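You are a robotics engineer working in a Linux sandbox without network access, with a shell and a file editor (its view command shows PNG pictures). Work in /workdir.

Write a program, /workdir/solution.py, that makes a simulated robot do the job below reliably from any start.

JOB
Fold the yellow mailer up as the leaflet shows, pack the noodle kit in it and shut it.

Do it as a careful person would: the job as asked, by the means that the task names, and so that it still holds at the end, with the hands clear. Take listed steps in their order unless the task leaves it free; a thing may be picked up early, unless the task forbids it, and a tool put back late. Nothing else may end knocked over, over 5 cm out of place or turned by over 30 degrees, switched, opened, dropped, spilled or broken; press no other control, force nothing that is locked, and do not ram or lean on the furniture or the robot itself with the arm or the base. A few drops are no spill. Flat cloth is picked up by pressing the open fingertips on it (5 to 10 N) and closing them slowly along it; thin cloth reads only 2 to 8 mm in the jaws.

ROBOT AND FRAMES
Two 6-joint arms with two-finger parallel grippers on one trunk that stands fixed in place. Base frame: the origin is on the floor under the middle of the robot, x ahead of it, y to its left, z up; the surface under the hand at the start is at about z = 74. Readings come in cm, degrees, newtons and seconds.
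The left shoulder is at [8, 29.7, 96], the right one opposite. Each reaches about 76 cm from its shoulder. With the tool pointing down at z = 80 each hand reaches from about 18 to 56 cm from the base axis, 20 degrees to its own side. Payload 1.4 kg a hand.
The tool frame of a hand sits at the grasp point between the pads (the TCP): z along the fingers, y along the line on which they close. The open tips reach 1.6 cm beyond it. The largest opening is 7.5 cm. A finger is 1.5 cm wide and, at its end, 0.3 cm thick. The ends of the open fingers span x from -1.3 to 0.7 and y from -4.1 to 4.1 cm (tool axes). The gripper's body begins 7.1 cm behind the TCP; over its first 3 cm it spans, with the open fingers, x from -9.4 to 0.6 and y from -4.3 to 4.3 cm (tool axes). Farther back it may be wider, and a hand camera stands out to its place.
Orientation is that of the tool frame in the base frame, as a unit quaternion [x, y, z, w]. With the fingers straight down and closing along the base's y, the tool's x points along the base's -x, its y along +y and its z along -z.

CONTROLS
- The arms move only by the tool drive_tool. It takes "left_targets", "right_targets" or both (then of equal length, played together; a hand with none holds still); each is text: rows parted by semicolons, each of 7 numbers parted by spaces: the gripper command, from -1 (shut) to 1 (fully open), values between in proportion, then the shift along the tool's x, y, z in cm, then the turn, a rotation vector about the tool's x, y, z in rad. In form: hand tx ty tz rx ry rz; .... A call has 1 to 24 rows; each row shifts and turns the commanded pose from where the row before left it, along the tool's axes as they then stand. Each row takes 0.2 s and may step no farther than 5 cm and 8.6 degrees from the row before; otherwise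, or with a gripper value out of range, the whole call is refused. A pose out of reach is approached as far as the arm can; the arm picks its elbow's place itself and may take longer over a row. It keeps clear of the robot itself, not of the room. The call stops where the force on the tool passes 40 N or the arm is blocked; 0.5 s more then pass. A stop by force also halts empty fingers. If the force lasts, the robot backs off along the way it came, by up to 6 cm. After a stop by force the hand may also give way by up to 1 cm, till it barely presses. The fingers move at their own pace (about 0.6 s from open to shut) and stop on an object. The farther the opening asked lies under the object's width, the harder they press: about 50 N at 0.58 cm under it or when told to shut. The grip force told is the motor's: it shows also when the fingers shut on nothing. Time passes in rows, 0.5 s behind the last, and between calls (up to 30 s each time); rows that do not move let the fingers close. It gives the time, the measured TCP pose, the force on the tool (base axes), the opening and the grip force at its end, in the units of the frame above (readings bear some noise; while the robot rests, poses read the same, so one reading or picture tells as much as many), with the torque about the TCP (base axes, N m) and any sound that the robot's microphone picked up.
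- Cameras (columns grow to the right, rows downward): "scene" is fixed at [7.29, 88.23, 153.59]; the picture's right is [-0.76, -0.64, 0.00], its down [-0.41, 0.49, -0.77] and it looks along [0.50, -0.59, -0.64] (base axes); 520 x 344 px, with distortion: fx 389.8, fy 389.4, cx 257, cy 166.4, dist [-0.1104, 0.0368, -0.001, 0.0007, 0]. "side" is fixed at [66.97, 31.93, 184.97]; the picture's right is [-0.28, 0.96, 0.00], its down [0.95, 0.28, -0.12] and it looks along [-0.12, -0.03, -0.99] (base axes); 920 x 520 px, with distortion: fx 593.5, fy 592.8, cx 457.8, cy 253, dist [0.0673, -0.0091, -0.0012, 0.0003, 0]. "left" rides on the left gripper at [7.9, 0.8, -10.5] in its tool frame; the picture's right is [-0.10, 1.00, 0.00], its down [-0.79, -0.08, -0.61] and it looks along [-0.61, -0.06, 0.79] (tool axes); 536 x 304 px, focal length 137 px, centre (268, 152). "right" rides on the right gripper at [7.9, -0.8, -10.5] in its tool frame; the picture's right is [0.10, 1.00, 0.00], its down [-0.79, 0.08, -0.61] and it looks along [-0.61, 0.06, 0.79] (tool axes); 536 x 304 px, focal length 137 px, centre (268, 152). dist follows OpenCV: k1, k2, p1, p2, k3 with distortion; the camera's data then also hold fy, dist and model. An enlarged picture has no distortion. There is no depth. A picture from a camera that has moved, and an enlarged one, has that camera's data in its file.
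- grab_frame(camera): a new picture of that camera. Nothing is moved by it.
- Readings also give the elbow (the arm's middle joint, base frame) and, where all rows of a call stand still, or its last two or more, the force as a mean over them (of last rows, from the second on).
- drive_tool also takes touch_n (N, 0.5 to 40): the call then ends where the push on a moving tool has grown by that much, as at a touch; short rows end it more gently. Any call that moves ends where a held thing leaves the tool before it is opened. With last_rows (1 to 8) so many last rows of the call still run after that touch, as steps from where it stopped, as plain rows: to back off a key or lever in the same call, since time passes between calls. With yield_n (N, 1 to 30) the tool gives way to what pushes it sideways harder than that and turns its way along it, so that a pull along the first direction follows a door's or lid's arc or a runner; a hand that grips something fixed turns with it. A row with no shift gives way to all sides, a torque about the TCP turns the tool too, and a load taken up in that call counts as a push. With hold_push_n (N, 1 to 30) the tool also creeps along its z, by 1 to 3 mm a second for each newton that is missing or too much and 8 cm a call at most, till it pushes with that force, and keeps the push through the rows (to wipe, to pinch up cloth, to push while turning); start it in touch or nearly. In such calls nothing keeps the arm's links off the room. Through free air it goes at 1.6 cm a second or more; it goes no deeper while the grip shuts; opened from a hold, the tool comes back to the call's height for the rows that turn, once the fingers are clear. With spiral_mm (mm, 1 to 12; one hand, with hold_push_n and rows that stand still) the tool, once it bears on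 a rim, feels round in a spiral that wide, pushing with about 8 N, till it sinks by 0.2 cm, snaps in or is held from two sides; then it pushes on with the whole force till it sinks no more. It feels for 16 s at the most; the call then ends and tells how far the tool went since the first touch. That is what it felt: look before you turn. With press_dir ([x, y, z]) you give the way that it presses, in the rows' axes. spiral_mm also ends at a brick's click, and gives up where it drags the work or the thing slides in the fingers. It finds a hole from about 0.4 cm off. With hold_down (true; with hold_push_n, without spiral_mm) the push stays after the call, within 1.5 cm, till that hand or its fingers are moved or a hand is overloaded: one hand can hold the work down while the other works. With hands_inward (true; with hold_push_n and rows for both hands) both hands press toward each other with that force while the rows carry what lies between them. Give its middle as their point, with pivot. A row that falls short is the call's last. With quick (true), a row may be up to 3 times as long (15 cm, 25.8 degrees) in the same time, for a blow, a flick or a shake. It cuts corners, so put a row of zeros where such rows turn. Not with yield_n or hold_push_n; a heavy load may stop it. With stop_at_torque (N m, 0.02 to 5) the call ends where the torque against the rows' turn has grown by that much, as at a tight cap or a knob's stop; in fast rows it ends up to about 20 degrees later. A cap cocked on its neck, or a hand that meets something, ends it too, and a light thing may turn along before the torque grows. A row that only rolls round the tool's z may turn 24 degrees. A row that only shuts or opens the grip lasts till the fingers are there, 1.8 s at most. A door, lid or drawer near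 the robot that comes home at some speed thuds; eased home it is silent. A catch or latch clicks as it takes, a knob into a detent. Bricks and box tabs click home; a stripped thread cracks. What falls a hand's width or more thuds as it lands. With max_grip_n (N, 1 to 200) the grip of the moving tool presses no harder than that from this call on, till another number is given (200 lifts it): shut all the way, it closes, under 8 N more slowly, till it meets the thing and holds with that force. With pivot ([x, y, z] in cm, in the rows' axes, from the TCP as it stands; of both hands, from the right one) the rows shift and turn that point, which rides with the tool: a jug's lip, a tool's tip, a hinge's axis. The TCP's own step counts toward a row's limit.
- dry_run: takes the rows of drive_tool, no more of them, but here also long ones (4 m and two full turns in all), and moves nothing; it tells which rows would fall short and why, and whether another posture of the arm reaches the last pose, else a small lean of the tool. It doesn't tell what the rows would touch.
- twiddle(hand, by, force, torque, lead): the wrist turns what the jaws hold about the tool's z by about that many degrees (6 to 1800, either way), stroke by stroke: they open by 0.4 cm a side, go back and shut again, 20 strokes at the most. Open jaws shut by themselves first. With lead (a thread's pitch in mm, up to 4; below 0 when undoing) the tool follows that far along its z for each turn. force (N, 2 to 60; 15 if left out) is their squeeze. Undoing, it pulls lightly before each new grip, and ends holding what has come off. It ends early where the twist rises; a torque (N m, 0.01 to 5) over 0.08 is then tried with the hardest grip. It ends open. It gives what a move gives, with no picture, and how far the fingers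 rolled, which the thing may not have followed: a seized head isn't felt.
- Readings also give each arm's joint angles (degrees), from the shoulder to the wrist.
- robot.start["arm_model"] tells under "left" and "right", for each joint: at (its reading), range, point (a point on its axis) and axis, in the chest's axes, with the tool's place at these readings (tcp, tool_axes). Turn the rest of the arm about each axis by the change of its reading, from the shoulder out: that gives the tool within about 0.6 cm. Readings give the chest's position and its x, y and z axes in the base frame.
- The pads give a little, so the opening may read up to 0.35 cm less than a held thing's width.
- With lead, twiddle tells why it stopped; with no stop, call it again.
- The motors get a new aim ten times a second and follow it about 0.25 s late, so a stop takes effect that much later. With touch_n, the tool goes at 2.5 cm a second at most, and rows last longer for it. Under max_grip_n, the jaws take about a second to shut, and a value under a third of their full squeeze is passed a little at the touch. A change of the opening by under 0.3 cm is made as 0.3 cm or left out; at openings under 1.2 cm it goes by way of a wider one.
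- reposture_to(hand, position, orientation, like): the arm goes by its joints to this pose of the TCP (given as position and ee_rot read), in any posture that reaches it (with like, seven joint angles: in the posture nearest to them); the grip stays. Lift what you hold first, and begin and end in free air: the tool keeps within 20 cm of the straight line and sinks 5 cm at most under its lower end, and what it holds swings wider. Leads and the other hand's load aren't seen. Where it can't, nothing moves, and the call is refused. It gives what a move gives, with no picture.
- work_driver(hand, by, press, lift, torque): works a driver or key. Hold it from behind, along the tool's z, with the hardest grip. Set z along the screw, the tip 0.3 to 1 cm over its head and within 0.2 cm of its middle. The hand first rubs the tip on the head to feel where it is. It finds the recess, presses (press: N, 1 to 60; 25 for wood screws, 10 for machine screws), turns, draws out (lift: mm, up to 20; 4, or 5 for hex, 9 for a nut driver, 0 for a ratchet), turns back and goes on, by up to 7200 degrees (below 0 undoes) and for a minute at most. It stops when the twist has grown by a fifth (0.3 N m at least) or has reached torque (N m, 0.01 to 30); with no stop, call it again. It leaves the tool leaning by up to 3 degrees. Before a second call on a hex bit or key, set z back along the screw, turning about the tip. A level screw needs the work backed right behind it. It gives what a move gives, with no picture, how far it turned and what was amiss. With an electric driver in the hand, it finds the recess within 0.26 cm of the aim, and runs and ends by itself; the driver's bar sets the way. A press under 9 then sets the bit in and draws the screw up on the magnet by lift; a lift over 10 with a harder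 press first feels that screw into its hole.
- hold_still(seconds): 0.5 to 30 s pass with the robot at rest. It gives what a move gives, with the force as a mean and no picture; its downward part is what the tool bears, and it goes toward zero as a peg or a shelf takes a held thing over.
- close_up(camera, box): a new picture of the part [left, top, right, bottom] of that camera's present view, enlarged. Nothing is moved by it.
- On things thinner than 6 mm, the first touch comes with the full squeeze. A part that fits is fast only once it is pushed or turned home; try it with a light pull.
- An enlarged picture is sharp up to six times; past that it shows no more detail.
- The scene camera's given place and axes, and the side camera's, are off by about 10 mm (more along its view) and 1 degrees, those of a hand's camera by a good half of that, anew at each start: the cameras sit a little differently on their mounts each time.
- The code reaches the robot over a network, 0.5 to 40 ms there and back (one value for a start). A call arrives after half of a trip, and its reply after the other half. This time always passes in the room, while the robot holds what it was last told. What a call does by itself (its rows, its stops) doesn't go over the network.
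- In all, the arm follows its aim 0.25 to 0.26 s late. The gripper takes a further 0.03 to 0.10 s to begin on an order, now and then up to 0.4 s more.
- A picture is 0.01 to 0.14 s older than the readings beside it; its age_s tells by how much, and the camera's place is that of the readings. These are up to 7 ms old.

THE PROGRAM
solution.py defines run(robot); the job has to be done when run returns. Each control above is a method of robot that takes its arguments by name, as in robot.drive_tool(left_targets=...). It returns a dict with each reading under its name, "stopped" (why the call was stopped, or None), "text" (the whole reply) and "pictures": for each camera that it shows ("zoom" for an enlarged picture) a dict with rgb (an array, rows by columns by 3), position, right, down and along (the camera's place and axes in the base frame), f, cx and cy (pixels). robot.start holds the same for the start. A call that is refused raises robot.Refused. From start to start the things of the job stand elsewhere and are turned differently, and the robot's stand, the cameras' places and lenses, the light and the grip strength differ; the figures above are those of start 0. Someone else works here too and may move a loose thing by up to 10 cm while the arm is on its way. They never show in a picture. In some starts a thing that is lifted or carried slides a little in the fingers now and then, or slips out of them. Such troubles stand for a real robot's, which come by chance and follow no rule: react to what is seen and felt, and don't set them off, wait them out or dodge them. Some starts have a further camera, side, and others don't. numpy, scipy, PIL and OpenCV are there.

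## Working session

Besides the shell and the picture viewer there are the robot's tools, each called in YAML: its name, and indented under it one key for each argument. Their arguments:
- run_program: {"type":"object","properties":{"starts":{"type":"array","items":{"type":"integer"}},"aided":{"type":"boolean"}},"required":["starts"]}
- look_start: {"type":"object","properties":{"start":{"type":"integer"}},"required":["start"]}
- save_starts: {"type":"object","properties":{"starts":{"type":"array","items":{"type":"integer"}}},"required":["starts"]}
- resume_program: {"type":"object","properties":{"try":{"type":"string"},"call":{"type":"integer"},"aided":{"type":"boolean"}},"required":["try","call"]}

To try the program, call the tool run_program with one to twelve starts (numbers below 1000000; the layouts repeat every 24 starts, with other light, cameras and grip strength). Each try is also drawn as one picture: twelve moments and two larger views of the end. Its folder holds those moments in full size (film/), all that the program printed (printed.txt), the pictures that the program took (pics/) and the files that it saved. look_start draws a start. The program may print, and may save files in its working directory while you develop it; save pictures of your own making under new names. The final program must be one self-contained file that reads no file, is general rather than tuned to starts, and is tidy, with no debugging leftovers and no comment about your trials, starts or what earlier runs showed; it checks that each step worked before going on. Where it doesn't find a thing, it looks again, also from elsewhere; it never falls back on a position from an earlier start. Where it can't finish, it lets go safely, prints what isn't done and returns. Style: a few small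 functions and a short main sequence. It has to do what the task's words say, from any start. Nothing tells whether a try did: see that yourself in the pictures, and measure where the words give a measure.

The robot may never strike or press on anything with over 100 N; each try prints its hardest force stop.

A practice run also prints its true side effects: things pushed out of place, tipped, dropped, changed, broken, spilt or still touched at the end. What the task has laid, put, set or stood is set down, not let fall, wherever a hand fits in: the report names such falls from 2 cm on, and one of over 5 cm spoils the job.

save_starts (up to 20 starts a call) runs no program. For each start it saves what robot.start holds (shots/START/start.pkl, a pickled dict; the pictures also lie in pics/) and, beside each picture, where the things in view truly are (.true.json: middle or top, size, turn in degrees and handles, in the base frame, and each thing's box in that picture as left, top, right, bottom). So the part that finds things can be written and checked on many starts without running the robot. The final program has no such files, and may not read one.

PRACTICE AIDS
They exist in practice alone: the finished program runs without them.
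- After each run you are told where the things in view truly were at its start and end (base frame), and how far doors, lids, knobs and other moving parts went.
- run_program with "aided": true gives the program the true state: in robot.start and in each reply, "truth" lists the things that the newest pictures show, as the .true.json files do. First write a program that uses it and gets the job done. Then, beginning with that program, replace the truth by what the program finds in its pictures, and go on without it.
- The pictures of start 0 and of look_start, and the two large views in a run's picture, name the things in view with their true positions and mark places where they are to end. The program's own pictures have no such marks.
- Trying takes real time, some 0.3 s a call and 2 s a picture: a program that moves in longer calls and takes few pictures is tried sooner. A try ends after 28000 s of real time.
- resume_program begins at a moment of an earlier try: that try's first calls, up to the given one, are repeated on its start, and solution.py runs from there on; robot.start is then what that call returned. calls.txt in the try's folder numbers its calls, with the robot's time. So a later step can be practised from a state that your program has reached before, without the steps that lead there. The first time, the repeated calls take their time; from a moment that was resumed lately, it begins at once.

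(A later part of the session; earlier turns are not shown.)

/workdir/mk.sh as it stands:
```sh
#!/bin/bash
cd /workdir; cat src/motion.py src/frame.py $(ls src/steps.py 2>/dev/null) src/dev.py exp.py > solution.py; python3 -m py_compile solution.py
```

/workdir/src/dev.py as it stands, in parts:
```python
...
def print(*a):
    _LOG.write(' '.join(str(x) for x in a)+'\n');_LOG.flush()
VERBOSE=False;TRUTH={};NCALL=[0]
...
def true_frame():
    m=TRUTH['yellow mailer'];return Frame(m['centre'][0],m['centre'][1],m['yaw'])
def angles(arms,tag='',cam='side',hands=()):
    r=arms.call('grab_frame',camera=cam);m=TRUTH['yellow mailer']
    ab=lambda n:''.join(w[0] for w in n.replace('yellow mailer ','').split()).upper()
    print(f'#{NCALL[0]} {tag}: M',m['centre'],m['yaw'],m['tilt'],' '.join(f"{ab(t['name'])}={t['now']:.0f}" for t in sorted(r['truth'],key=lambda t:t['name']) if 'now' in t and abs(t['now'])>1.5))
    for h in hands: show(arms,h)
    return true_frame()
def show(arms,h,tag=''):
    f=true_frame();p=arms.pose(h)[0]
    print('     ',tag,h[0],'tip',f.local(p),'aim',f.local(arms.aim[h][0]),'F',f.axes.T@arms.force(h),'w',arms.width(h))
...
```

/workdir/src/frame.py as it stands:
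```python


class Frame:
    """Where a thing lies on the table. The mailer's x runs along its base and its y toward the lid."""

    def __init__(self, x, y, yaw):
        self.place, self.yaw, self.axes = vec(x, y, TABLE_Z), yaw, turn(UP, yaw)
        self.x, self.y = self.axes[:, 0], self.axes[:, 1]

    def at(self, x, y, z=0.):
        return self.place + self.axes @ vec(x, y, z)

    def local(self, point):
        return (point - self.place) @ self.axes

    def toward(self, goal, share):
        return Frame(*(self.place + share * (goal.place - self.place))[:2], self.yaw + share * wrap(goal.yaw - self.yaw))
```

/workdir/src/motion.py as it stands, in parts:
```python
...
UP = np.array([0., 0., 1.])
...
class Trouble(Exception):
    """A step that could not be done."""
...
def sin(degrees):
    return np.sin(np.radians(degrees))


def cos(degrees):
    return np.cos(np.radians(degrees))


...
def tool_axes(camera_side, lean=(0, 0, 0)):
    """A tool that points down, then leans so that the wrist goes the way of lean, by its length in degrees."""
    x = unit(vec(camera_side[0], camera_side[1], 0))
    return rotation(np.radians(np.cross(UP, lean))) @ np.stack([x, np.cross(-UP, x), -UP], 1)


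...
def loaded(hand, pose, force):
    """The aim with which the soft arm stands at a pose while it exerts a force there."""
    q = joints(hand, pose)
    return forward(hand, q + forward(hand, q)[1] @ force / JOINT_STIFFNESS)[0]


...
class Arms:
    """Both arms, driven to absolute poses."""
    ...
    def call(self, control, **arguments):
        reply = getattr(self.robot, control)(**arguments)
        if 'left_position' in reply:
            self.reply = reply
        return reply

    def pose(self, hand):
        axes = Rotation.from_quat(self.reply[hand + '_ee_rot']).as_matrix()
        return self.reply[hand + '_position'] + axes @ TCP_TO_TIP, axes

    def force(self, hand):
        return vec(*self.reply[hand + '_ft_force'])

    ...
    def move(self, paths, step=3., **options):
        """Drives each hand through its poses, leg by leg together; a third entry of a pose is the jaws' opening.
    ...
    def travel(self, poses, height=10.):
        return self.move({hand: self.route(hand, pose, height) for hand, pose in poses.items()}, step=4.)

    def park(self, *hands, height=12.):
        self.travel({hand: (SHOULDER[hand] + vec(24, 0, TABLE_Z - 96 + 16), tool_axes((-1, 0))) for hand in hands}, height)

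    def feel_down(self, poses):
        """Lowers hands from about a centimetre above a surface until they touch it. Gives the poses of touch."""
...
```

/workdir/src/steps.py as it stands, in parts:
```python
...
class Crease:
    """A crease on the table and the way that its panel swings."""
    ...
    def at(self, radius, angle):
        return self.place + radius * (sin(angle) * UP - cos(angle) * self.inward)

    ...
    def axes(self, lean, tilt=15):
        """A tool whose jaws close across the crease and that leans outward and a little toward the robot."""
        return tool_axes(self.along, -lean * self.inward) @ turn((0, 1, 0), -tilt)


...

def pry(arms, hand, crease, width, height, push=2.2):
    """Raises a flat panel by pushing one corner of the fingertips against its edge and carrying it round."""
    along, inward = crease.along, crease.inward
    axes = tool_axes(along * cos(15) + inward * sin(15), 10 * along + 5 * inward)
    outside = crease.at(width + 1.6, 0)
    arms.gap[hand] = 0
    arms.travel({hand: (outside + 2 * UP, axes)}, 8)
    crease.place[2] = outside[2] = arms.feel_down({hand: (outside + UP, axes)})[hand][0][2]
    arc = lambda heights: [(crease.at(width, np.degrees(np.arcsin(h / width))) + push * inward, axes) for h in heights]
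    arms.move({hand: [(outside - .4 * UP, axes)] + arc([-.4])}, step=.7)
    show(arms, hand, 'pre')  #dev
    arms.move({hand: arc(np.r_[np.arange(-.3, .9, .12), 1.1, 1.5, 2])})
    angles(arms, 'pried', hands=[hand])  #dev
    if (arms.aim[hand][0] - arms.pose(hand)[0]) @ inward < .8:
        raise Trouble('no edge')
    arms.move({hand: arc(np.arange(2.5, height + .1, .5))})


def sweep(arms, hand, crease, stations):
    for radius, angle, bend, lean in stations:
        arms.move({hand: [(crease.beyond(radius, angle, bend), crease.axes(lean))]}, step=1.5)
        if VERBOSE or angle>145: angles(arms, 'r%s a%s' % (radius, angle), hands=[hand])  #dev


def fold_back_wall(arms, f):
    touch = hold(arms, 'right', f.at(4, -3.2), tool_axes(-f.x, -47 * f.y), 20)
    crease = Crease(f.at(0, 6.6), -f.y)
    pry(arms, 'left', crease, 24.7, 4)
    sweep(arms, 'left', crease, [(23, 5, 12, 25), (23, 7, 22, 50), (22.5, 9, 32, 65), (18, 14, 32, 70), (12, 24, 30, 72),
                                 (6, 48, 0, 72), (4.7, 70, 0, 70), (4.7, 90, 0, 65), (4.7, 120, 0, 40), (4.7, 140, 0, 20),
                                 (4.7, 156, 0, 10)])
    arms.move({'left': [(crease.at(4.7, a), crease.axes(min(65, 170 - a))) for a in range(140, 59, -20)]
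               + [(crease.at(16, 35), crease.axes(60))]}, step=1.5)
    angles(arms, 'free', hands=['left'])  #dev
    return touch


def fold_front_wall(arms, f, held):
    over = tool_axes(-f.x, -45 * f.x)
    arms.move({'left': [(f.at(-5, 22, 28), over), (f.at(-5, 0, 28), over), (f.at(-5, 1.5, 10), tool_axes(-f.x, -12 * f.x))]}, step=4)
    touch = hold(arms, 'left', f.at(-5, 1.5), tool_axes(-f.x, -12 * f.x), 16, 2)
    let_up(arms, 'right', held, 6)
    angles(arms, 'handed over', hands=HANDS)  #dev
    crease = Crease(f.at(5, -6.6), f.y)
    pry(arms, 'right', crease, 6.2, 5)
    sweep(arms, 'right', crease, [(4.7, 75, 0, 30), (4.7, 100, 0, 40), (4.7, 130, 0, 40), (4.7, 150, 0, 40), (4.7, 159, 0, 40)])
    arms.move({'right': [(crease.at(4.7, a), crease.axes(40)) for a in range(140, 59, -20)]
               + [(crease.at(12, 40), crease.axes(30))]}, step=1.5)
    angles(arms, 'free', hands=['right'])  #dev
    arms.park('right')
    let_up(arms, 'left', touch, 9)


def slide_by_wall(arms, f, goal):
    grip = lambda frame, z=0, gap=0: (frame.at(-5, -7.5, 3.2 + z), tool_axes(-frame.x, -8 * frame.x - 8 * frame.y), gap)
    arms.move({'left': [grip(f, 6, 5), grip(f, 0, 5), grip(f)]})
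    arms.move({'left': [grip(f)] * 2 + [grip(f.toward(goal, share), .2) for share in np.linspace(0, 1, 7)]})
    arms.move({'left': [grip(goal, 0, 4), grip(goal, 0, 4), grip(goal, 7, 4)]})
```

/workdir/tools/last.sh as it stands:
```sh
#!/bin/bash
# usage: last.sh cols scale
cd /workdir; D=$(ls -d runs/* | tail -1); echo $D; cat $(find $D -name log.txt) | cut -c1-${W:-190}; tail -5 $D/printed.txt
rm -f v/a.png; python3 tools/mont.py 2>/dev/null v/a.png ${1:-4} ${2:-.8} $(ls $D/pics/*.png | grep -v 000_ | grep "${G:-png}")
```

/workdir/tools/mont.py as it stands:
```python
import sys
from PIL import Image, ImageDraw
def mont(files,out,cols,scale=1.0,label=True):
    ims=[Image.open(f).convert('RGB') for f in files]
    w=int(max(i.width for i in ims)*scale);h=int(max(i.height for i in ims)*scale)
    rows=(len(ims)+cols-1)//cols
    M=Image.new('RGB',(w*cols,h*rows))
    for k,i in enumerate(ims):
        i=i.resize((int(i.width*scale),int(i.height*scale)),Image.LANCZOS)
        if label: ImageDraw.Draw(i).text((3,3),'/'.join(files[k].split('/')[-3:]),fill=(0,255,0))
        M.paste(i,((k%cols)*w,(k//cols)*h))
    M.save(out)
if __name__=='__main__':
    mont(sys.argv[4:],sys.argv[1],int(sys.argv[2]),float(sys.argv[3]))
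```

resume_program:
  try: "runs/031_start10"
  call: 95
  aided: true

```text
start 10: the program ran to its end; ended at 244 s after 135 calls; force stops 4, the hardest at 49 N; side effects: kit is still touched; picture: runs/033_start10/film.png
truly, at the start (base frame, cm): yellow mailer middle [37.1, 2.7, 74.1], turned -106.0 degrees; noodle kit middle [67.0, -23.2, 75.9], turned 130.0 degrees; yellow mailer inside top [37.5, 2.6, 74.2], turned -106.0 degrees; yellow mailer right inner wall middle [31.6, -16.9, 74.1], turned to 0.0 degrees (shut 90.0, open 0.0); yellow mailer right wall top middle [32.5, -13.7, 74.1], turned to 0.0 degrees (shut 90.0, open 0.0); yellow mailer right back ear middle [42.7, -12.7, 74.1], turned to 0.0 degrees (shut 90.0, open 0.0); yellow mailer right outer wall middle [33.4, -10.5, 74.1], turned to 0.0 degrees (shut 90.0, open 0.0); yellow mailer left front ear middle [31.5, 18.1, 74.1], turned to -0.0 degrees (shut 90.0, open 0.0); yellow mailer front wall middle [27.8, 5.3, 74.1], turned to 0.0 degrees (shut 90.0, open 0.0); yellow mailer left outer wall middle [40.8, 15.9, 74.1], turned to 0.0 degrees (shut 90.0, open 0.0); yellow mailer left wall top middle [41.7, 19.1, 74.1], turned to 0.0 degrees (shut 90.0, open 0.0); yellow mailer right lid wing middle [52.6, -14.3, 74.1], turned to 0.0 degrees (shut 90.0, open 0.0); yellow mailer left inner wall middle [42.6, 22.3, 74.1], turned to 0.0 degrees (shut 90.0, open 0.0); yellow mailer right front ear middle [24.3, -7.5, 74.1], turned to -0.0 degrees (shut 90.0, open 0.0); yellow mailer left back ear middle [49.9, 12.9, 74.1], turned to 0.0 degrees (shut 90.0, open 0.0); yellow mailer back wall middle [46.4, 0.1, 74.1], turned to -0.0 degrees (shut 90.0, open 0.0)
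truly, at the end (base frame, cm): yellow mailer middle [39.9, 0.6, 74.1], turned -8.0 degrees; noodle kit middle [67.0, -23.2, 75.9], turned 130.0 degrees; yellow mailer inside top [39.9, 1.0, 74.2], turned -8.0 degrees; yellow mailer back wall middle [41.0, 8.2, 77.0], turned to 68.9 degrees (shut 90.0, open 0.0); yellow mailer front wall middle [38.5, -9.0, 74.1], turned to -0.0 degrees (shut 90.0, open 0.0); yellow mailer left outer wall middle [26.3, 2.6, 74.1], turned to 0.0 degrees (shut 90.0, open 0.0); yellow mailer left back ear middle [27.8, 10.1, 76.8], turned to -0.7 degrees (shut 90.0, open 0.0); yellow mailer right front ear middle [51.7, -10.8, 74.1], turned to 0.1 degrees (shut 90.0, open 0.0); yellow mailer left wall top middle [23.0, 3.0, 74.1], turned to 0.3 degrees (shut 90.0, open 0.0); yellow mailer lid middle [41.3, 10.2, 86.3], turned to 13.3 degrees (shut 90.0, open 0.0); yellow mailer left lid wing middle [29.3, 12.0, 86.6], turned to 0.4 degrees (shut 90.0, open 0.0); yellow mailer left front ear middle [25.3, -7.0, 74.1], turned to 0.0 degrees (shut 90.0, open 0.0); yellow mailer left inner wall middle [19.8, 3.5, 74.1], turned to -0.0 degrees (shut 90.0, open 0.0); yellow mailer right outer wall middle [53.4, -1.4, 74.1], turned to 0.1 degrees (shut 90.0, open 0.0); yellow mailer right back ear middle [54.1, 6.3, 76.8], turned to -0.7 degrees (shut 90.0, open 0.0); yellow mailer right wall top middle [56.7, -1.9, 74.1], turned to -0.0 degrees (shut 90.0, open 0.0)
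truly, parts that move: yellow mailer right inner wall turns from 90 (shut) to 0 (open) degrees: 0 at the start, 0 to 0 on the way, -0 at the end; yellow mailer right wall top turns from 90 (shut) to 0 (open) degrees: 0 at the start, 0 to 0 on the way, -0 at the end; yellow mailer right back ear turns from 90 (shut) to 0 (open) degrees: 0 at the start, -0.8 to 0 on the way, -0.7 at the end; yellow mailer right outer wall turns from 90 (shut) to 0 (open) degrees: 0 at the start, 0 to 0.1 on the way, 0.1 at the end; yellow mailer left front ear turns from 90 (shut) to 0 (open) degrees: -0 at the start, -0 to 0.1 on the way, 0 at the end; yellow mailer front wall turns from 90 (shut) to 0 (open) degrees: 0 at the start, 0 to 10.2 on the way, -0 at the end; yellow mailer left outer wall turns from 90 (shut) to 0 (open) degrees: 0 at the start, 0 to 0 on the way, 0 at the end; yellow mailer left wall top turns from 90 (shut) to 0 (open) degrees: 0 at the start, 0 to 0.4 on the way, 0.3 at the end
```

```bash
cd /workdir; G=zoom tools/last.sh 3 .7
```

```text
runs/033_start10
#1 start: M [39.8, 0.1, 74.1] -10.0 0 BW=70 L=14
corner 0 15 10 -5 3.0 FW 10.2 F0 [-0.34 -7.27  5.2 ] F [ 0.57 -4.98 -2.  ] lag 2.06
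    after -0.0 [39.8, 0.2, 74.1]
corner 0 15 10 -5 3.8 FW 0.5 F0 [-0.16 -8.86  2.4 ] F [ 0.47 -0.43 -1.3 ] lag 0.25
    after 0.5 [39.9, 0.4, 74.1]
corner 0 15 10 5 2.6 FW 8.9 F0 [ 0.91 -9.58 10.  ] F [ 0.48 -3.67 -2.3 ] lag 1.74
    after -0.0 [39.9, 0.5, 74.1]
pad 2.5 0 0 14 1.8 FW 0.3 F0 [-0.77 -3.46  3.5 ] F [-0.49 -0.08 -0.3 ] lag 0.21
    after 0.3 [39.9, 0.5, 74.1]
pad 2.5 0 0 14 2.6 FW 0.3 F0 [ 0.03 -6.58  3.6 ] F [-0.38 -0.15 -0.6 ] lag 0.18
    after 0.3 [39.9, 0.5, 74.1]
pad 2.5 10 10 14 1.8 FW 0.0 F0 [  1.12 -10.14  12.6 ] F [-0.4  -0.06 -1.6 ] lag 0.10
    after 0.0 [39.9, 0.5, 74.1]
pad 2.5 10 10 14 2.6 FW 0.7 F0 [  0.76 -11.91  16.2 ] F [-0.45 -0.37 -0.3 ] lag 0.32
    after 0.7 [39.9, 0.5, 74.1]
pad 2.5 10 10 25 1.8 FW 0.7 F0 [  0.43 -17.41  24.3 ] F [ 0.17  0.93 -0.6 ] lag 0.15
    after 0.7 [39.9, 0.5, 74.1]
pad 2.5 10 10 25 2.6 FW -0.0 F0 [  0.65 -19.7   30.7 ] F [-0.31  0.06  0.  ] lag 0.15
    after -0.0 [39.9, 0.6, 74.1]
pad 2.5 0 10 20 1.8 FW -0.0 F0 [  0.24 -11.78  17.2 ] F [ 0.69 -0.61 -0.2 ] lag 0.20
    after -0.0 [39.9, 0.6, 74.1]
  !#122 stopped in row 7 (right hand): the force on the tool passed its limit at 42 N (the readings are from after the stop); the commanded pose is now the measured one
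  !#123 stopped in row 3 (right hand): the force on the tool passed its limit at 49 N (the readings are from after the stop); the commanded pose is now the measured one
pad 2.5 10 10 35 2.2 FW 0.0 F0 [ 1.14 -4.49 10.2 ] F [ 0.33 -4.5   7.2 ] lag 0.00
    after 0.0 [39.9, 0.6, 74.1]
  !#131 stopped in row 8 (right hand): the force on the tool passed its limit at 41 N (the readings are from after the stop); the commanded pose is now the measured one
  !#132 stopped in row 3 (right hand): the force on the tool passed its limit at 45 N (the readings are from after the stop); the commanded pose is now the measured one
closed 0 15 10 25 2.6 FW -0.0 F0 [ 0.01 -0.81  4.3 ] F [ 1.41 -2.83  5.3 ] lag 0.00
    after -0.0 [39.9, 0.6, 74.1]
```

```bash
cd /workdir && cat > exp.py <<'EOF'
def run(robot):
    arms=Arms(robot);f=angles(arms,'start');hand='right'
    for yaw,tilt,lean,N in ((15,10,-8,6),(15,10,0,4),(15,10,0,7),(15,10,8,4),(15,10,8,7),(15,10,16,4),(15,10,16,7),(15,10,25,5),(40,10,5,4),(40,10,5,7),(0,3,5,4),(0,3,5,7),(90,5,0,4),(90,5,0,7)):
        crease=Crease(f.at(5,-6.6),f.y);width=6.2
        along, inward = crease.along, crease.inward
        if yaw==90: ax=lambda lean:tool_axes(-inward*cos(10)+along*sin(10),-lean*inward+tilt*along)
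        else: ax = lambda lean:tool_axes(along * cos(yaw) + inward * sin(yaw), tilt * along - lean * inward)
        outside = crease.at(width + 1.8, 0)
        arms.travel({hand: (outside +2 * UP, ax(-5))}, 3)
        outside[2] = arms.feel_down({hand: (outside + UP, ax(-5))})[hand][0][2]
        arms.move({hand: [(outside - .4 * UP, ax(-5)),(outside - .4 * UP+5.2*inward, ax(-5))]}, step=.7)
        F0=f.axes.T@arms.force(hand);P=arms.pose(hand)[0]
        arms.move({hand:[loaded(hand,(P,ax(lean)),N*inward-3*UP)]},step=.7)
        F1=f.axes.T@arms.force(hand);P1=arms.pose(hand)[0]
        arms.move({hand: [loaded(hand,(P+h*UP,ax(lean)),N*inward+UP) for h in np.arange(-.1, 1.25, .12)]})
        arms.call('grab_frame',camera='side');f=true_frame()
        print(yaw,tilt,lean,N,'FW',TRUTH['front wall']['now'],'F0',F0[1:],'F1',F1[1:],'dP',(f.axes.T@(P1-P))[1:],'F',(f.axes.T@arms.force(hand))[1:],'lag %.2f'%((arms.aim[hand][0] - arms.pose(hand)[0]) @ inward))
        arms.move({hand:[(outside+1.5*UP,ax(0))]})
EOF
./mk.sh
```

```text
(no output)
```

resume_program:
  try: "runs/031_start10"
  call: 95
  aided: true

```text
start 10: the program crashed; ended at 289 s after 168 calls; force stops 0; side effects: kit is still touched; picture: runs/034_start10/film.png
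truly, at the start (base frame, cm): yellow mailer middle [37.1, 2.7, 74.1], turned -106.0 degrees; noodle kit middle [67.0, -23.2, 75.9], turned 130.0 degrees; yellow mailer inside top [37.5, 2.6, 74.2], turned -106.0 degrees; yellow mailer right inner wall middle [31.6, -16.9, 74.1], turned to 0.0 degrees (shut 90.0, open 0.0); yellow mailer right wall top middle [32.5, -13.7, 74.1], turned to 0.0 degrees (shut 90.0, open 0.0); yellow mailer right back ear middle [42.7, -12.7, 74.1], turned to 0.0 degrees (shut 90.0, open 0.0); yellow mailer right outer wall middle [33.4, -10.5, 74.1], turned to 0.0 degrees (shut 90.0, open 0.0); yellow mailer left front ear middle [31.5, 18.1, 74.1], turned to -0.0 degrees (shut 90.0, open 0.0); yellow mailer front wall middle [27.8, 5.3, 74.1], turned to 0.0 degrees (shut 90.0, open 0.0); yellow mailer left outer wall middle [40.8, 15.9, 74.1], turned to 0.0 degrees (shut 90.0, open 0.0); yellow mailer left wall top middle [41.7, 19.1, 74.1], turned to 0.0 degrees (shut 90.0, open 0.0); yellow mailer right lid wing middle [52.6, -14.3, 74.1], turned to 0.0 degrees (shut 90.0, open 0.0); yellow mailer left inner wall middle [42.6, 22.3, 74.1], turned to 0.0 degrees (shut 90.0, open 0.0); yellow mailer right front ear middle [24.3, -7.5, 74.1], turned to -0.0 degrees (shut 90.0, open 0.0); yellow mailer left back ear middle [49.9, 12.9, 74.1], turned to 0.0 degrees (shut 90.0, open 0.0); yellow mailer back wall middle [46.4, 0.1, 74.1], turned to -0.0 degrees (shut 90.0, open 0.0)
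truly, at the end (base frame, cm): yellow mailer middle [40.1, 1.7, 74.1], turned -3.0 degrees; noodle kit middle [67.0, -23.2, 75.9], turned 130.0 degrees; yellow mailer back wall middle [40.5, 9.5, 77.0], turned to 67.3 degrees (shut 90.0, open 0.0); yellow mailer front wall middle [39.7, -7.9, 74.1], turned to 0.4 degrees (shut 90.0, open 0.0); yellow mailer left outer wall middle [26.5, 2.4, 74.1], turned to 0.0 degrees (shut 90.0, open 0.0); yellow mailer left back ear middle [27.2, 10.1, 76.8], turned to -0.6 degrees (shut 90.0, open 0.0); yellow mailer right front ear middle [53.0, -8.5, 74.1], turned to 0.1 degrees (shut 90.0, open 0.0); yellow mailer left wall top middle [23.1, 2.5, 74.1], turned to 0.3 degrees (shut 90.0, open 0.0); yellow mailer lid middle [40.6, 11.8, 86.2], turned to 13.3 degrees (shut 90.0, open 0.0); yellow mailer left lid wing middle [28.5, 12.4, 86.5], turned to 0.3 degrees (shut 90.0, open 0.0); yellow mailer left front ear middle [26.4, -7.2, 74.1], turned to 0.0 degrees (shut 90.0, open 0.0); yellow mailer left inner wall middle [19.8, 2.7, 74.1], turned to -0.0 degrees (shut 90.0, open 0.0); yellow mailer right outer wall middle [53.8, 1.1, 74.1], turned to 0.1 degrees (shut 90.0, open 0.0); yellow mailer right back ear middle [53.8, 8.8, 76.8], turned to -0.6 degrees (shut 90.0, open 0.0); yellow mailer right wall top middle [57.1, 0.9, 74.1], turned to -0.1 degrees (shut 90.0, open 0.0); yellow mailer right lid wing middle [52.7, 11.2, 86.5], turned to -0.3 degrees (shut 90.0, open 0.0)
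truly, parts that move: yellow mailer right inner wall turns from 90 (shut) to 0 (open) degrees: 0 at the start, 0 to 0 on the way, -0 at the end; yellow mailer right wall top turns from 90 (shut) to 0 (open) degrees: 0 at the start, -0.1 to 0 on the way, -0.1 at the end; yellow mailer right back ear turns from 90 (shut) to 0 (open) degrees: 0 at the start, -0.8 to 0 on the way, -0.6 at the end; yellow mailer right outer wall turns from 90 (shut) to 0 (open) degrees: 0 at the start, 0 to 0.2 on the way, 0.1 at the end; yellow mailer left front ear turns from 90 (shut) to 0 (open) degrees: -0 at the start, -0 to 0.1 on the way, 0 at the end; yellow mailer front wall turns from 90 (shut) to 0 (open) degrees: 0 at the start, 0 to 11.5 on the way, 0.4 at the end; yellow mailer left outer wall turns from 90 (shut) to 0 (open) degrees: 0 at the start, 0 to 0 on the way, 0 at the end; yellow mailer left wall top turns from 90 (shut) to 0 (open) degrees: 0 at the start, 0 to 0.4 on the way, 0.3 at the end
Traceback (most recent call last):
  File "solution.py", line 364, in run
    outside[2] = arms.feel_down({hand: (outside + UP, ax(-5))})[hand][0][2]
                 ~~~~~~~~~~~~~~^^^^^^^^^^^^^^^^^^^^^^^^^^^^^^^^
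  File "solution.py", line 208, in feel_down
    raise Trouble('there was nothing to touch under the hand')
<run_path>.Trouble: there was nothing to touch under the hand
```

```bash
cd /workdir; G=zoom tools/last.sh 3 .7
```

```text
runs/034_start10
#1 start: M [39.8, 0.1, 74.1] -10.0 0 BW=70 L=14
15 10 -8 6 FW -0.0 F0 [-7.9  2.8] F1 [-4.61  4.8 ] dP [-0.06  0.1 ] F [-0.45 -0.4 ] lag 0.42
15 10 0 4 FW -0.0 F0 [-6.78  2.1 ] F1 [-3.63  3.5 ] dP [-0.16  0.13] F [-0.29  0.7 ] lag 0.13
15 10 0 7 FW 0.5 F0 [-6.71  0.  ] F1 [-5.05  1.2 ] dP [-0.07  0.19] F [ 0.02 -0.9 ] lag 0.12
15 10 8 4 FW 11.5 F0 [-7.73  0.3 ] F1 [-3.87  2.5 ] dP [-0.27  0.2 ] F [-2.89 -2.8 ] lag 1.58
15 10 8 7 FW 0.0 F0 [-1.01  0.3 ] F1 [ 1.36 -0.5 ] dP [2.36 0.74] F [-0.52 -1.3 ] lag -0.08
15 10 16 4 FW 0.0 F0 [-0.86  0.4 ] F1 [ 0.54 -0.2 ] dP [0.94 0.5 ] F [-0.55 -0.1 ] lag -0.13
15 10 16 7 FW 0.0 F0 [-2.43  1.4 ] F1 [ 1.62 -0.8 ] dP [1.88 0.86] F [ 0.19 -0.6 ] lag -0.10
15 10 25 5 FW 0.0 F0 [-0.67 -0.2 ] F1 [ 0.72 -0.7 ] dP [1.12 0.74] F [ 0.43 -0.1 ] lag -0.25
40 10 5 4 FW 0.0 F0 [-1.53  1.3 ] F1 [ 1.32 -0.2 ] dP [1.31 0.68] F [ 0.88 -1.2 ] lag -0.31
40 10 5 7 FW 0.0 F0 [-0.52  0.  ] F1 [ 1.31 -1.2 ] dP [2.34 1.06] F [ 0.66 -0.9 ] lag -0.23
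0 3 5 4 FW 0.9 F0 [-7.94  4.5 ] F1 [-5.61 13.9 ] dP [-0.22  0.08] F [-0.3 -0.9] lag 1.41
0 3 5 7 FW 4.6 F0 [-8.43  5.  ] F1 [-7.65 14.2 ] dP [-0.1   0.15] F [-5.3 -1.4] lag 2.04
  !#147  right hand out of reach, approached as far as the arm can: row 1 (row 1: the arm would meet the other arm; short by 1.1 cm and 0.0 degrees)
  !#149  right hand out of reach, approached as far as the arm can: row 1 (row 1: the arm would meet the other arm; short by 1.1 cm and 0.0 degrees) the right forearm leant on something, up 
  !#151  right hand out of reach, approached as far as the arm can: row 1 (row 1: the arm would meet the other arm; short by 1.1 cm and 1.0 degrees)
  !#153  right hand out of reach, approached as far as the arm can: row 1 (row 1: the arm would meet the other arm; short by 1.3 cm and 1.0 degrees)
  !#155  right hand out of reach, approached as far as the arm can: row 1 (row 1: the arm would meet the other arm; short by 1.6 cm and 1.0 degrees)
  !#157  right hand out of reach, approached as far as the arm can: row 1 (row 1: the arm would meet the other arm; short by 1.8 cm and 1.0 degrees)
  !#159  right hand out of reach, approached as far as the arm can: row 1 (row 1: the arm would meet the other arm; short by 2.2 cm and 1.0 degrees)
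  !#161  right hand out of reach, approached as far as the arm can: row 1 (row 1: the arm would meet the other arm; short by 2.6 cm and 1.0 degrees)
  !#163  right hand out of reach, approached as far as the arm can: row 1 (row 1: the arm would meet the other arm; short by 2.9 cm and 1.0 degrees)
  !#165  right hand out of reach, approached as far as the arm can: row 1 (row 1: the arm would meet the other arm; short by 1.6 cm and 0.0 degrees)
  !#167  right hand out of reach, approached as far as the arm can: row 1 (row 1: the arm would meet the other arm; short by 1.6 cm and 0.0 degrees)
    outside[2] = arms.feel_down({hand: (outside + UP, ax(-5))})[hand][0][2]
                 ~~~~~~~~~~~~~~^^^^^^^^^^^^^^^^^^^^^^^^^^^^^^^^
  File "solution.py", line 208, in feel_down
    raise Trouble('there was nothing to touch under the hand')
<run_path>.Trouble: there was nothing to touch under the hand
```

```bash
cd /workdir && cat > exp.py <<'EOF'
def run(robot):
    import itertools,random
    arms=Arms(robot);f=angles(arms,'start');hand='right'
    trials=list(itertools.product(((0,3),(15,10),(35,15)),(-7,0),(.5,.9),(2.8,3.8),(.15,.6)));random.Random(1).shuffle(trials);out=[]
    for (yaw,tilt),lean,depth,push,speed in trials:
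        crease=Crease(f.at(2.5,-6.6),f.y);width=6.2
        along, inward = crease.along, crease.inward
        ax=tool_axes(along * cos(yaw) + inward * sin(yaw), tilt * along - lean * inward)
        outside = crease.at(width + 1.8, 0)
        arms.move({hand: [(outside +2 * UP, ax)]})
        outside[2] = arms.feel_down({hand: (outside + UP, ax)})[hand][0][2]
        P=outside+(1.8+push)*inward
        arms.move({hand: [(outside - depth * UP, ax),(P - depth * UP, ax)]}, step=.7)
        F0=f.axes.T@arms.force(hand);z0=arms.pose(hand)[0][2]-outside[2]
        arms.move({hand: [(P+h*UP,ax) for h in np.linspace(-depth, 1.3, int((1.3+depth)/speed)+1)[1:]]})
        arms.call('grab_frame',camera='side');f=true_frame()
        out.append(((yaw,lean,depth,push,speed),'FW %4.1f F0 %5.1f %5.1f z0 %.2f'%(TRUTH['front wall']['now'],-F0[1],F0[2],z0)))
        arms.move({hand:[(outside+1.5*UP,ax)]})
    for k,v in sorted(out): print(k,v)
    angles(arms)
EOF
./mk.sh
```

```text
(no output)
```

resume_program:
  try: "runs/031_start10"
  call: 95
  aided: true

```text
start 10: the program ran to its end; ended at 592 s after 510 calls; force stops 0; side effects: kit is still touched; picture: runs/035_start10/film.png
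truly, at the start (base frame, cm): yellow mailer middle [37.1, 2.7, 74.1], turned -106.0 degrees; noodle kit middle [67.0, -23.2, 75.9], turned 130.0 degrees; yellow mailer inside top [37.5, 2.6, 74.2], turned -106.0 degrees; yellow mailer right inner wall middle [31.6, -16.9, 74.1], turned to 0.0 degrees (shut 90.0, open 0.0); yellow mailer right wall top middle [32.5, -13.7, 74.1], turned to 0.0 degrees (shut 90.0, open 0.0); yellow mailer right back ear middle [42.7, -12.7, 74.1], turned to 0.0 degrees (shut 90.0, open 0.0); yellow mailer right outer wall middle [33.4, -10.5, 74.1], turned to 0.0 degrees (shut 90.0, open 0.0); yellow mailer left front ear middle [31.5, 18.1, 74.1], turned to -0.0 degrees (shut 90.0, open 0.0); yellow mailer front wall middle [27.8, 5.3, 74.1], turned to 0.0 degrees (shut 90.0, open 0.0); yellow mailer left outer wall middle [40.8, 15.9, 74.1], turned to 0.0 degrees (shut 90.0, open 0.0); yellow mailer left wall top middle [41.7, 19.1, 74.1], turned to 0.0 degrees (shut 90.0, open 0.0); yellow mailer right lid wing middle [52.6, -14.3, 74.1], turned to 0.0 degrees (shut 90.0, open 0.0); yellow mailer left inner wall middle [42.6, 22.3, 74.1], turned to 0.0 degrees (shut 90.0, open 0.0); yellow mailer right front ear middle [24.3, -7.5, 74.1], turned to -0.0 degrees (shut 90.0, open 0.0); yellow mailer left back ear middle [49.9, 12.9, 74.1], turned to 0.0 degrees (shut 90.0, open 0.0); yellow mailer back wall middle [46.4, 0.1, 74.1], turned to -0.0 degrees (shut 90.0, open 0.0)
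truly, at the end (base frame, cm): yellow mailer middle [40.1, 2.4, 74.1], turned -1.0 degrees; noodle kit middle [67.0, -23.2, 75.9], turned 130.0 degrees; yellow mailer inside top [40.1, 2.8, 74.2], turned -1.0 degrees; yellow mailer front wall middle [39.8, -7.3, 74.1], turned to -0.0 degrees (shut 90.0, open 0.0); yellow mailer back wall middle [40.3, 10.2, 76.9], turned to 66.0 degrees (shut 90.0, open 0.0); yellow mailer left outer wall middle [26.4, 2.7, 74.1], turned to 0.4 degrees (shut 90.0, open 0.0); yellow mailer left back ear middle [27.0, 10.5, 76.8], turned to -0.5 degrees (shut 90.0, open 0.0); yellow mailer left wall top middle [23.1, 2.8, 74.1], turned to 0.1 degrees (shut 90.0, open 0.0); yellow mailer right front ear middle [53.1, -7.5, 74.1], turned to 0.1 degrees (shut 90.0, open 0.0); yellow mailer lid middle [40.3, 12.7, 86.1], turned to 13.0 degrees (shut 90.0, open 0.0); yellow mailer left lid wing middle [28.2, 13.1, 86.4], turned to 0.2 degrees (shut 90.0, open 0.0); yellow mailer left front ear middle [26.5, -6.8, 74.1], turned to 0.0 degrees (shut 90.0, open 0.0); yellow mailer left inner wall middle [19.8, 2.9, 74.2], turned to -0.1 degrees (shut 90.0, open 0.0); yellow mailer right outer wall middle [53.8, 2.0, 74.1], turned to 0.1 degrees (shut 90.0, open 0.0); yellow mailer right back ear middle [53.6, 9.8, 76.8], turned to -0.5 degrees (shut 90.0, open 0.0); yellow mailer right wall top middle [57.1, 1.9, 74.1], turned to -0.1 degrees (shut 90.0, open 0.0)
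truly, parts that move: yellow mailer right inner wall turns from 90 (shut) to 0 (open) degrees: 0 at the start, 0 to 0 on the way, 0 at the end; yellow mailer right wall top turns from 90 (shut) to 0 (open) degrees: 0 at the start, -0.1 to 0 on the way, -0.1 at the end; yellow mailer right back ear turns from 90 (shut) to 0 (open) degrees: 0 at the start, -0.8 to 0 on the way, -0.5 at the end; yellow mailer right outer wall turns from 90 (shut) to 0 (open) degrees: 0 at the start, 0 to 0.2 on the way, 0.1 at the end; yellow mailer left front ear turns from 90 (shut) to 0 (open) degrees: -0 at the start, -0 to 0.1 on the way, 0 at the end; yellow mailer front wall turns from 90 (shut) to 0 (open) degrees: 0 at the start, 0 to 11.7 on the way, -0 at the end; yellow mailer left outer wall turns from 90 (shut) to 0 (open) degrees: 0 at the start, 0 to 0.4 on the way, 0.4 at the end; yellow mailer left wall top turns from 90 (shut) to 0 (open) degrees: 0 at the start, 0 to 0.4 on the way, 0.1 at the end
```

```bash
cd /workdir; G=zoom tools/last.sh 3 .7
```

```text
runs/035_start10
#1 start: M [39.8, 0.1, 74.1] -10.0 0 BW=70 L=14
  !#58  right hand out of reach, approached as far as the arm can: row 9 (row 9: the arm would meet the other arm; short by 0.4 cm and 0.0 degrees)
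  !#60  right hand out of reach, approached as far as the arm can: row 2 (row 2: the arm would meet the other arm; short by 1.1 cm and 3.0 degrees)
  !#92  right hand out of reach, approached as far as the arm can: row 10 (row 10: the arm would meet the other arm; short by 0.7 cm and 0.0 degrees)
  !#94  right hand out of reach, approached as far as the arm can: row 1 (row 1: the arm would meet the other arm; short by 1.9 cm and 3.0 degrees)
  !#103  right hand out of reach, approached as far as the arm can: row 10 (row 10: the arm would meet the other arm; short by 0.5 cm and 0.0 degrees)
  !#105  right hand out of reach, approached as far as the arm can: row 2 (row 2: the arm would meet the other arm; short by 1.8 cm and 4.0 degrees)
  !#163  right hand out of reach, approached as far as the arm can: row 10 (row 10: the arm would meet the other arm; short by 0.7 cm and 0.0 degrees)
  !#165  right hand out of reach, approached as far as the arm can: row 1 (row 1: the arm would meet the other arm; short by 0.9 cm and 2.0 degrees)
  !#196  right hand out of reach, approached as far as the arm can: row 8 (row 8: the arm would meet the other arm; short by 0.6 cm and 0.0 degrees)
  !#198  right hand out of reach, approached as far as the arm can: row 2 (row 2: the arm would meet the other arm; short by 0.9 cm and 2.0 degrees)
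  !#208  right hand out of reach, approached as far as the arm can: row 8 (row 8: the arm would meet the other arm; short by 0.5 cm and 0.0 degrees)
  !#219  right hand out of reach, approached as far as the arm can: row 8 (row 8: the arm would meet the other arm; short by 0.6 cm and 0.0 degrees)
  !#221  right hand out of reach, approached as far as the arm can: row 2 (row 2: the arm would meet the other arm; short by 1.8 cm and 4.0 degrees)
  !#231  right hand out of reach, approached as far as the arm can: row 8 (row 8: the arm would meet the other arm; short by 0.7 cm and 0.0 degrees)
  !#233  right hand out of reach, approached as far as the arm can: row 1 (row 1: the arm would meet the other arm; short by 1.1 cm and 2.0 degrees)
  !#274  right hand out of reach, approached as far as the arm can: row 9 (row 9: the arm would meet the other arm; short by 0.6 cm and 0.0 degrees)
  !#285  right hand out of reach, approached as far as the arm can: row 7 (row 7: the arm would meet the other arm; short by 0.4 cm and 0.0 degrees)
  !#287  right hand out of reach, approached as far as the arm can: row 1 (row 1: the arm would meet the other arm; short by 1.1 cm and 1.0 degrees)
  !#316  right hand out of reach, approached as far as the arm can: row 7 (row 7: the arm would meet the other arm; short by 0.6 cm and 0.0 degrees)
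  !#318  right hand out of reach, approached as far as the arm can: row 1 (row 1: the arm would meet the other arm; short by 1.2 cm and 2.0 degrees)
  !#365  right hand out of reach, approached as far as the arm can: row 8 (row 8: the arm would meet the other arm; short by 0.7 cm and 0.0 degrees)
  !#367  right hand out of reach, approached as far as the arm can: row 1 (row 1: the arm would meet the other arm; short by 1.7 cm and 3.0 degrees)
  !#397  right hand out of reach, approached as far as the arm can: row 8 (row 8: the arm would meet the other arm; short by 0.6 cm and 0.0 degrees)
  !#399  right hand out of reach, approached as far as the arm can: row 1 (row 1: the arm would meet the other arm; short by 0.5 cm and 1.0 degrees)
  !#458  right hand out of reach, approached as far as the arm can: row 9 (row 9: the arm would meet the other arm; short by 0.6 cm and 0.0 degrees)
  !#460  right hand out of reach, approached as far as the arm can: row 1 (row 1: the arm would meet the other arm; short by 0.4 cm and 1.0 degrees)
  !#470  right hand out of reach, approached as far as the arm can: row 7 (row 7: the arm would meet the other arm; short by 0.6 cm and 0.0 degrees)
  !#472  right hand out of reach, approached as far as the arm can: row 1 (row 1: the arm would meet the other arm; short by 0.8 cm and 1.0 degrees)
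  !#483  right hand out of reach, approached as far as the arm can: row 8 (row 8: the arm would meet the other arm; short by 0.6 cm and 0.0 degrees)
  !#485  right hand out of reach, approached as far as the arm can: row 2 (row 2: the arm would meet the other arm; short by 1.3 cm and 3.0 degrees)
  !#494  right hand out of reach, approached as far as the arm can: row 7 (row 7: the arm would meet the other arm; short by 0.4 cm and 0.0 degrees)
  !#496  right hand out of reach, approached as far as the arm can: row 1 (row 1: the arm would meet the other arm; short by 0.6 cm and 1.0 degrees)
(0, -7, 0.5, 2.8, 0.15) FW 10.1 F0   4.3   2.7 z0 -0.05
(0, -7, 0.5, 2.8, 0.6) FW  8.4 F0   5.3   3.4 z0 -0.07
(0, -7, 0.5, 3.8, 0.15) FW 10.8 F0   8.5   2.0 z0 -0.01
(0, -7, 0.5, 3.8, 0.6) FW 11.7 F0   0.3  -0.1 z0 0.03
(0, -7, 0.9, 2.8, 0.15) FW  0.1 F0  -1.0   2.6 z0 0.01
(0, -7, 0.9, 2.8, 0.6) FW 11.1 F0   4.5   4.8 z0 -0.13
(0, -7, 0.9, 3.8, 0.15) FW  0.5 F0  -2.2   3.3 z0 0.04
(0, -7, 0.9, 3.8, 0.6) FW  0.1 F0  -1.2   3.9 z0 0.00
(0, 0, 0.5, 2.8, 0.15) FW  8.4 F0   6.8   7.2 z0 -0.09
(0, 0, 0.5, 2.8, 0.6) FW  9.1 F0   6.9   7.3 z0 -0.07
(0, 0, 0.5, 3.8, 0.15) FW  8.7 F0   8.6   8.2 z0 -0.10
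(0, 0, 0.5, 3.8, 0.6) FW  8.2 F0   6.5   6.7 z0 -0.10
(0, 0, 0.9, 2.8, 0.15) FW  7.0 F0   9.1  10.9 z0 -0.15
(0, 0, 0.9, 2.8, 0.6) FW  7.2 F0  11.2  11.5 z0 -0.19
(0, 0, 0.9, 3.8, 0.15) FW 10.3 F0  10.1  11.9 z0 -0.20
(0, 0, 0.9, 3.8, 0.6) FW  8.0 F0   8.7   8.2 z0 -0.18
(15, -7, 0.5, 2.8, 0.15) FW  0.1 F0   1.5   0.6 z0 0.05
(15, -7, 0.5, 2.8, 0.6) FW -0.0 F0  -0.8   3.4 z0 0.05
(15, -7, 0.5, 3.8, 0.15) FW  0.0 F0  -1.0   2.3 z0 0.05
(15, -7, 0.5, 3.8, 0.6) FW -0.0 F0   0.5   0.5 z0 0.08
(15, -7, 0.9, 2.8, 0.15) FW  0.0 F0  -1.3   2.9 z0 -0.01
(15, -7, 0.9, 2.8, 0.6) FW  0.0 F0  -0.6   1.4 z0 0.01
(15, -7, 0.9, 3.8, 0.15) FW  0.0 F0   0.8   1.2 z0 -0.04
(15, -7, 0.9, 3.8, 0.6) FW  0.5 F0   0.6   1.4 z0 -0.07
(15, 0, 0.5, 2.8, 0.15) FW  6.4 F0   9.5   9.5 z0 -0.13
(15, 0, 0.5, 2.8, 0.6) FW  0.5 F0  10.3  12.6 z0 -0.15
(15, 0, 0.5, 3.8, 0.15) FW  6.5 F0   9.6  10.6 z0 -0.15
(15, 0, 0.5, 3.8, 0.6) FW  8.3 F0   8.3   9.6 z0 -0.11
(15, 0, 0.9, 2.8, 0.15) FW  5.9 F0  11.8  17.5 z0 -0.24
(15, 0, 0.9, 2.8, 0.6) FW  0.4 F0  10.7  15.9 z0 -0.19
(15, 0, 0.9, 3.8, 0.15) FW  7.8 F0  11.8  13.4 z0 -0.23
(15, 0, 0.9, 3.8, 0.6) FW  6.4 F0  13.0  14.7 z0 -0.22
(35, -7, 0.5, 2.8, 0.15) FW  0.5 F0   9.5   9.7 z0 -0.11
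(35, -7, 0.5, 2.8, 0.6) FW  0.6 F0   9.7  10.8 z0 -0.08
(35, -7, 0.5, 3.8, 0.15) FW  0.0 F0   0.4   1.8 z0 -0.08
(35, -7, 0.5, 3.8, 0.6) FW -0.0 F0   1.2   0.6 z0 0.00
(35, -7, 0.9, 2.8, 0.15) FW  0.1 F0   1.5   1.5 z0 -0.03
(35, -7, 0.9, 2.8, 0.6) FW -0.0 F0  10.1  15.7 z0 -0.21
(35, -7, 0.9, 3.8, 0.15) FW  0.0 F0  -0.3   5.0 z0 -0.03
(35, -7, 0.9, 3.8, 0.6) FW  0.0 F0   1.8   1.9 z0 -0.03
(35, 0, 0.5, 2.8, 0.15) FW  5.5 F0  11.9  18.7 z0 -0.21
(35, 0, 0.5, 2.8, 0.6) FW  6.4 F0  12.2  17.7 z0 -0.20
(35, 0, 0.5, 3.8, 0.15) FW  3.8 F0  13.8  18.5 z0 -0.15
(35, 0, 0.5, 3.8, 0.6) FW -0.0 F0  14.3  17.6 z0 -0.24
(35, 0, 0.9, 2.8, 0.15) FW  7.7 F0  11.6  25.1 z0 -0.27
(35, 0, 0.9, 2.8, 0.6) FW -0.0 F0  12.1  26.9 z0 -0.32
(35, 0, 0.9, 3.8, 0.15) FW  6.7 F0  13.0  23.9 z0 -0.28
(35, 0, 0.9, 3.8, 0.6) FW  5.8 F0  13.4  24.5 z0 -0.33
#510 : M [40.1, 2.4, 74.1] -1.0 0 BW=66 L=13
```

```bash
cd /workdir && python3 - <<'EOF'
s=open('src/steps.py').read()
old=s[s.index("def pry("):s.index("def sweep")]
new='''PRIES = [(0, 3, -3, 3.2), (0, 8, 0, 3.6), (0, -3, -7, 3.2), (15, 10, -2, 3.6), (0, 3, 2, 4.2)]


def pry(arms, hand, crease, width):
    """Raises a flat panel by 2 cm: the fingertips push against its edge and carry it up."""
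    along, inward = crease.along, crease.inward
    for twist, tilt, lean, push in PRIES:
        axes = tool_axes(along * cos(twist) + inward * sin(twist), tilt * along - lean * inward)
        outside = crease.at(width + 1.8, 0)
        arms.gap[hand] = 0
        arms.travel({hand: (outside + 2 * UP, axes)}, 4)
        crease.place[2] = outside[2] = arms.feel_down({hand: (outside + UP, axes)})[hand][0][2]
        arc = lambda heights: [(crease.at(width, np.degrees(np.arcsin(h / width))) + push * inward, axes) for h in heights]
        arms.move({hand: [(outside - .6 * UP, axes)] + arc([-.6])}, step=.7)
        show(arms, hand, 'pre')  #dev
        arms.move({hand: arc(np.r_[np.arange(-.4, 1.1, .18), 1.4, 2])})
        angles(arms, 'pried', hands=[hand])  #dev
        if (arms.aim[hand][0] - arms.pose(hand)[0]) @ inward > 1:
            return
    raise Trouble('a flat panel would not come up')


'''
s=s.replace(old,new)
s=s.replace("pry(arms, 'left', crease, 24.7, 4)","pry(arms, 'left', crease, 24.7)").replace("[(23, 5, 12, 25), (23, 7, 22, 50), (22.5, 9, 32, 65),","[(22, 4, 8, 10), (22.3, 5, 14, 25), (22.5, 7, 22, 50), (22.5, 9, 32, 65),")
s=s.replace("pry(arms, 'right', crease, 6.2, 5)","pry(arms, 'right', crease, 6.2)").replace("[(4.7, 75, 0, 30),","[(4, 45, 0, 20), (4.3, 60, 0, 35), (4.7, 80, 0, 40),")
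s=s.replace("tool_axes(-f.x, -12 * f.x)","tool_axes(-f.x, -22 * f.x)")
s=s.replace("Crease(f.at(5, -6.6), f.y)","Crease(f.at(4, -6.6), f.y)")
open('src/steps.py','w').write(s)
EOF
cat > exp.py <<'EOF'
def run(robot):
    global VERBOSE
    arms=Arms(robot);f=angles(arms,'start');arms.park('left')
    held=fold_back_wall(arms,f);f=angles(arms,'back');VERBOSE=True
    fold_front_wall(arms,f,held);f=angles(arms,'front')
    arms.call('grab_frame',camera='scene')
    slide_by_wall(arms,f,Frame(41,2,-90));f=angles(arms,'slid')
    arms.call('grab_frame',camera='scene')
EOF
./mk.sh
```

```text
(no output)
```

resume_program:
  try: "runs/016_start10"
  call: 52
  aided: true

```text
start 10: the program ran to its end; ended at 141 s after 79 calls; force stops 1, the hardest at 40 N; side effects: none; picture: runs/036_start10/film.png
truly, at the start (base frame, cm): yellow mailer middle [37.1, 2.7, 74.1], turned -106.0 degrees; noodle kit middle [67.0, -23.2, 75.9], turned 130.0 degrees; yellow mailer inside top [37.5, 2.6, 74.2], turned -106.0 degrees; yellow mailer right inner wall middle [31.6, -16.9, 74.1], turned to 0.0 degrees (shut 90.0, open 0.0); yellow mailer right wall top middle [32.5, -13.7, 74.1], turned to 0.0 degrees (shut 90.0, open 0.0); yellow mailer right back ear middle [42.7, -12.7, 74.1], turned to 0.0 degrees (shut 90.0, open 0.0); yellow mailer right outer wall middle [33.4, -10.5, 74.1], turned to 0.0 degrees (shut 90.0, open 0.0); yellow mailer left front ear middle [31.5, 18.1, 74.1], turned to -0.0 degrees (shut 90.0, open 0.0); yellow mailer front wall middle [27.8, 5.3, 74.1], turned to 0.0 degrees (shut 90.0, open 0.0); yellow mailer left outer wall middle [40.8, 15.9, 74.1], turned to 0.0 degrees (shut 90.0, open 0.0); yellow mailer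 left wall top middle [41.7, 19.1, 74.1], turned to 0.0 degrees (shut 90.0, open 0.0); yellow mailer right lid wing middle [52.6, -14.3, 74.1], turned to 0.0 degrees (shut 90.0, open 0.0); yellow mailer left inner wall middle [42.6, 22.3, 74.1], turned to 0.0 degrees (shut 90.0, open 0.0); yellow mailer right front ear middle [24.3, -7.5, 74.1], turned to -0.0 degrees (shut 90.0, open 0.0); yellow mailer left back ear middle [49.9, 12.9, 74.1], turned to 0.0 degrees (shut 90.0, open 0.0); yellow mailer back wall middle [46.4, 0.1, 74.1], turned to -0.0 degrees (shut 90.0, open 0.0)
truly, at the end (base frame, cm): yellow mailer middle [40.1, 5.1, 74.1], turned 4.0 degrees; noodle kit middle [67.0, -23.2, 75.9], turned 130.0 degrees; yellow mailer inside top [40.0, 5.5, 74.2], turned 4.0 degrees; yellow mailer lid middle [39.3, 17.5, 85.3], turned to 13.5 degrees (shut 90.0, open 0.0); yellow mailer left lid wing middle [27.2, 16.8, 85.5], turned to 0.4 degrees (shut 90.0, open 0.0); yellow mailer back wall middle [39.5, 13.4, 76.7], turned to 55.4 degrees (shut 90.0, open 0.0); yellow mailer left back ear middle [26.3, 12.5, 76.5], turned to -0.8 degrees (shut 90.0, open 0.0); yellow mailer tuck flap middle [39.1, 20.0, 94.1], turned to 17.8 degrees (shut 90.0, open 0.0); yellow mailer left outer wall middle [26.4, 4.2, 74.1], turned to 0.1 degrees (shut 90.0, open 0.0); yellow mailer left wall top middle [23.1, 4.0, 74.1], turned to 0.1 degrees (shut 90.0, open 0.0); yellow mailer front wall middle [40.6, -4.5, 74.7], turned to 11.1 degrees (shut 90.0, open 0.0); yellow mailer right lid wing middle [51.4, 18.3, 85.5], turned to 0.4 degrees (shut 90.0, open 0.0); yellow mailer left front ear middle [27.4, -5.2, 74.7], turned to 0.3 degrees (shut 90.0, open 0.0); yellow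 mailer left inner wall middle [19.8, 3.8, 74.1], turned to -0.1 degrees (shut 90.0, open 0.0); yellow mailer right back ear middle [52.8, 14.2, 76.5], turned to -0.8 degrees (shut 90.0, open 0.0); yellow mailer right outer wall middle [53.7, 5.9, 74.1], turned to 0.0 degrees (shut 90.0, open 0.0)
truly, parts that move: yellow mailer right inner wall turns from 90 (shut) to 0 (open) degrees: 0 at the start, 0 to 0 on the way, 0 at the end; yellow mailer right wall top turns from 90 (shut) to 0 (open) degrees: 0 at the start, 0 to 0 on the way, -0 at the end; yellow mailer right back ear turns from 90 (shut) to 0 (open) degrees: 0 at the start, -4.5 to 0.3 on the way, -0.8 at the end; yellow mailer right outer wall turns from 90 (shut) to 0 (open) degrees: 0 at the start, 0 to 0.2 on the way, 0 at the end; yellow mailer left front ear turns from 90 (shut) to 0 (open) degrees: -0 at the start, -0 to 0.4 on the way, 0.3 at the end; yellow mailer front wall turns from 90 (shut) to 0 (open) degrees: 0 at the start, 0 to 31.6 on the way, 11.1 at the end; yellow mailer left outer wall turns from 90 (shut) to 0 (open) degrees: 0 at the start, 0 to 0.4 on the way, 0.1 at the end; yellow mailer left wall top turns from 90 (shut) to 0 (open) degrees: 0 at the start, 0 to 0.4 on the way, 0.1 at the end
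```

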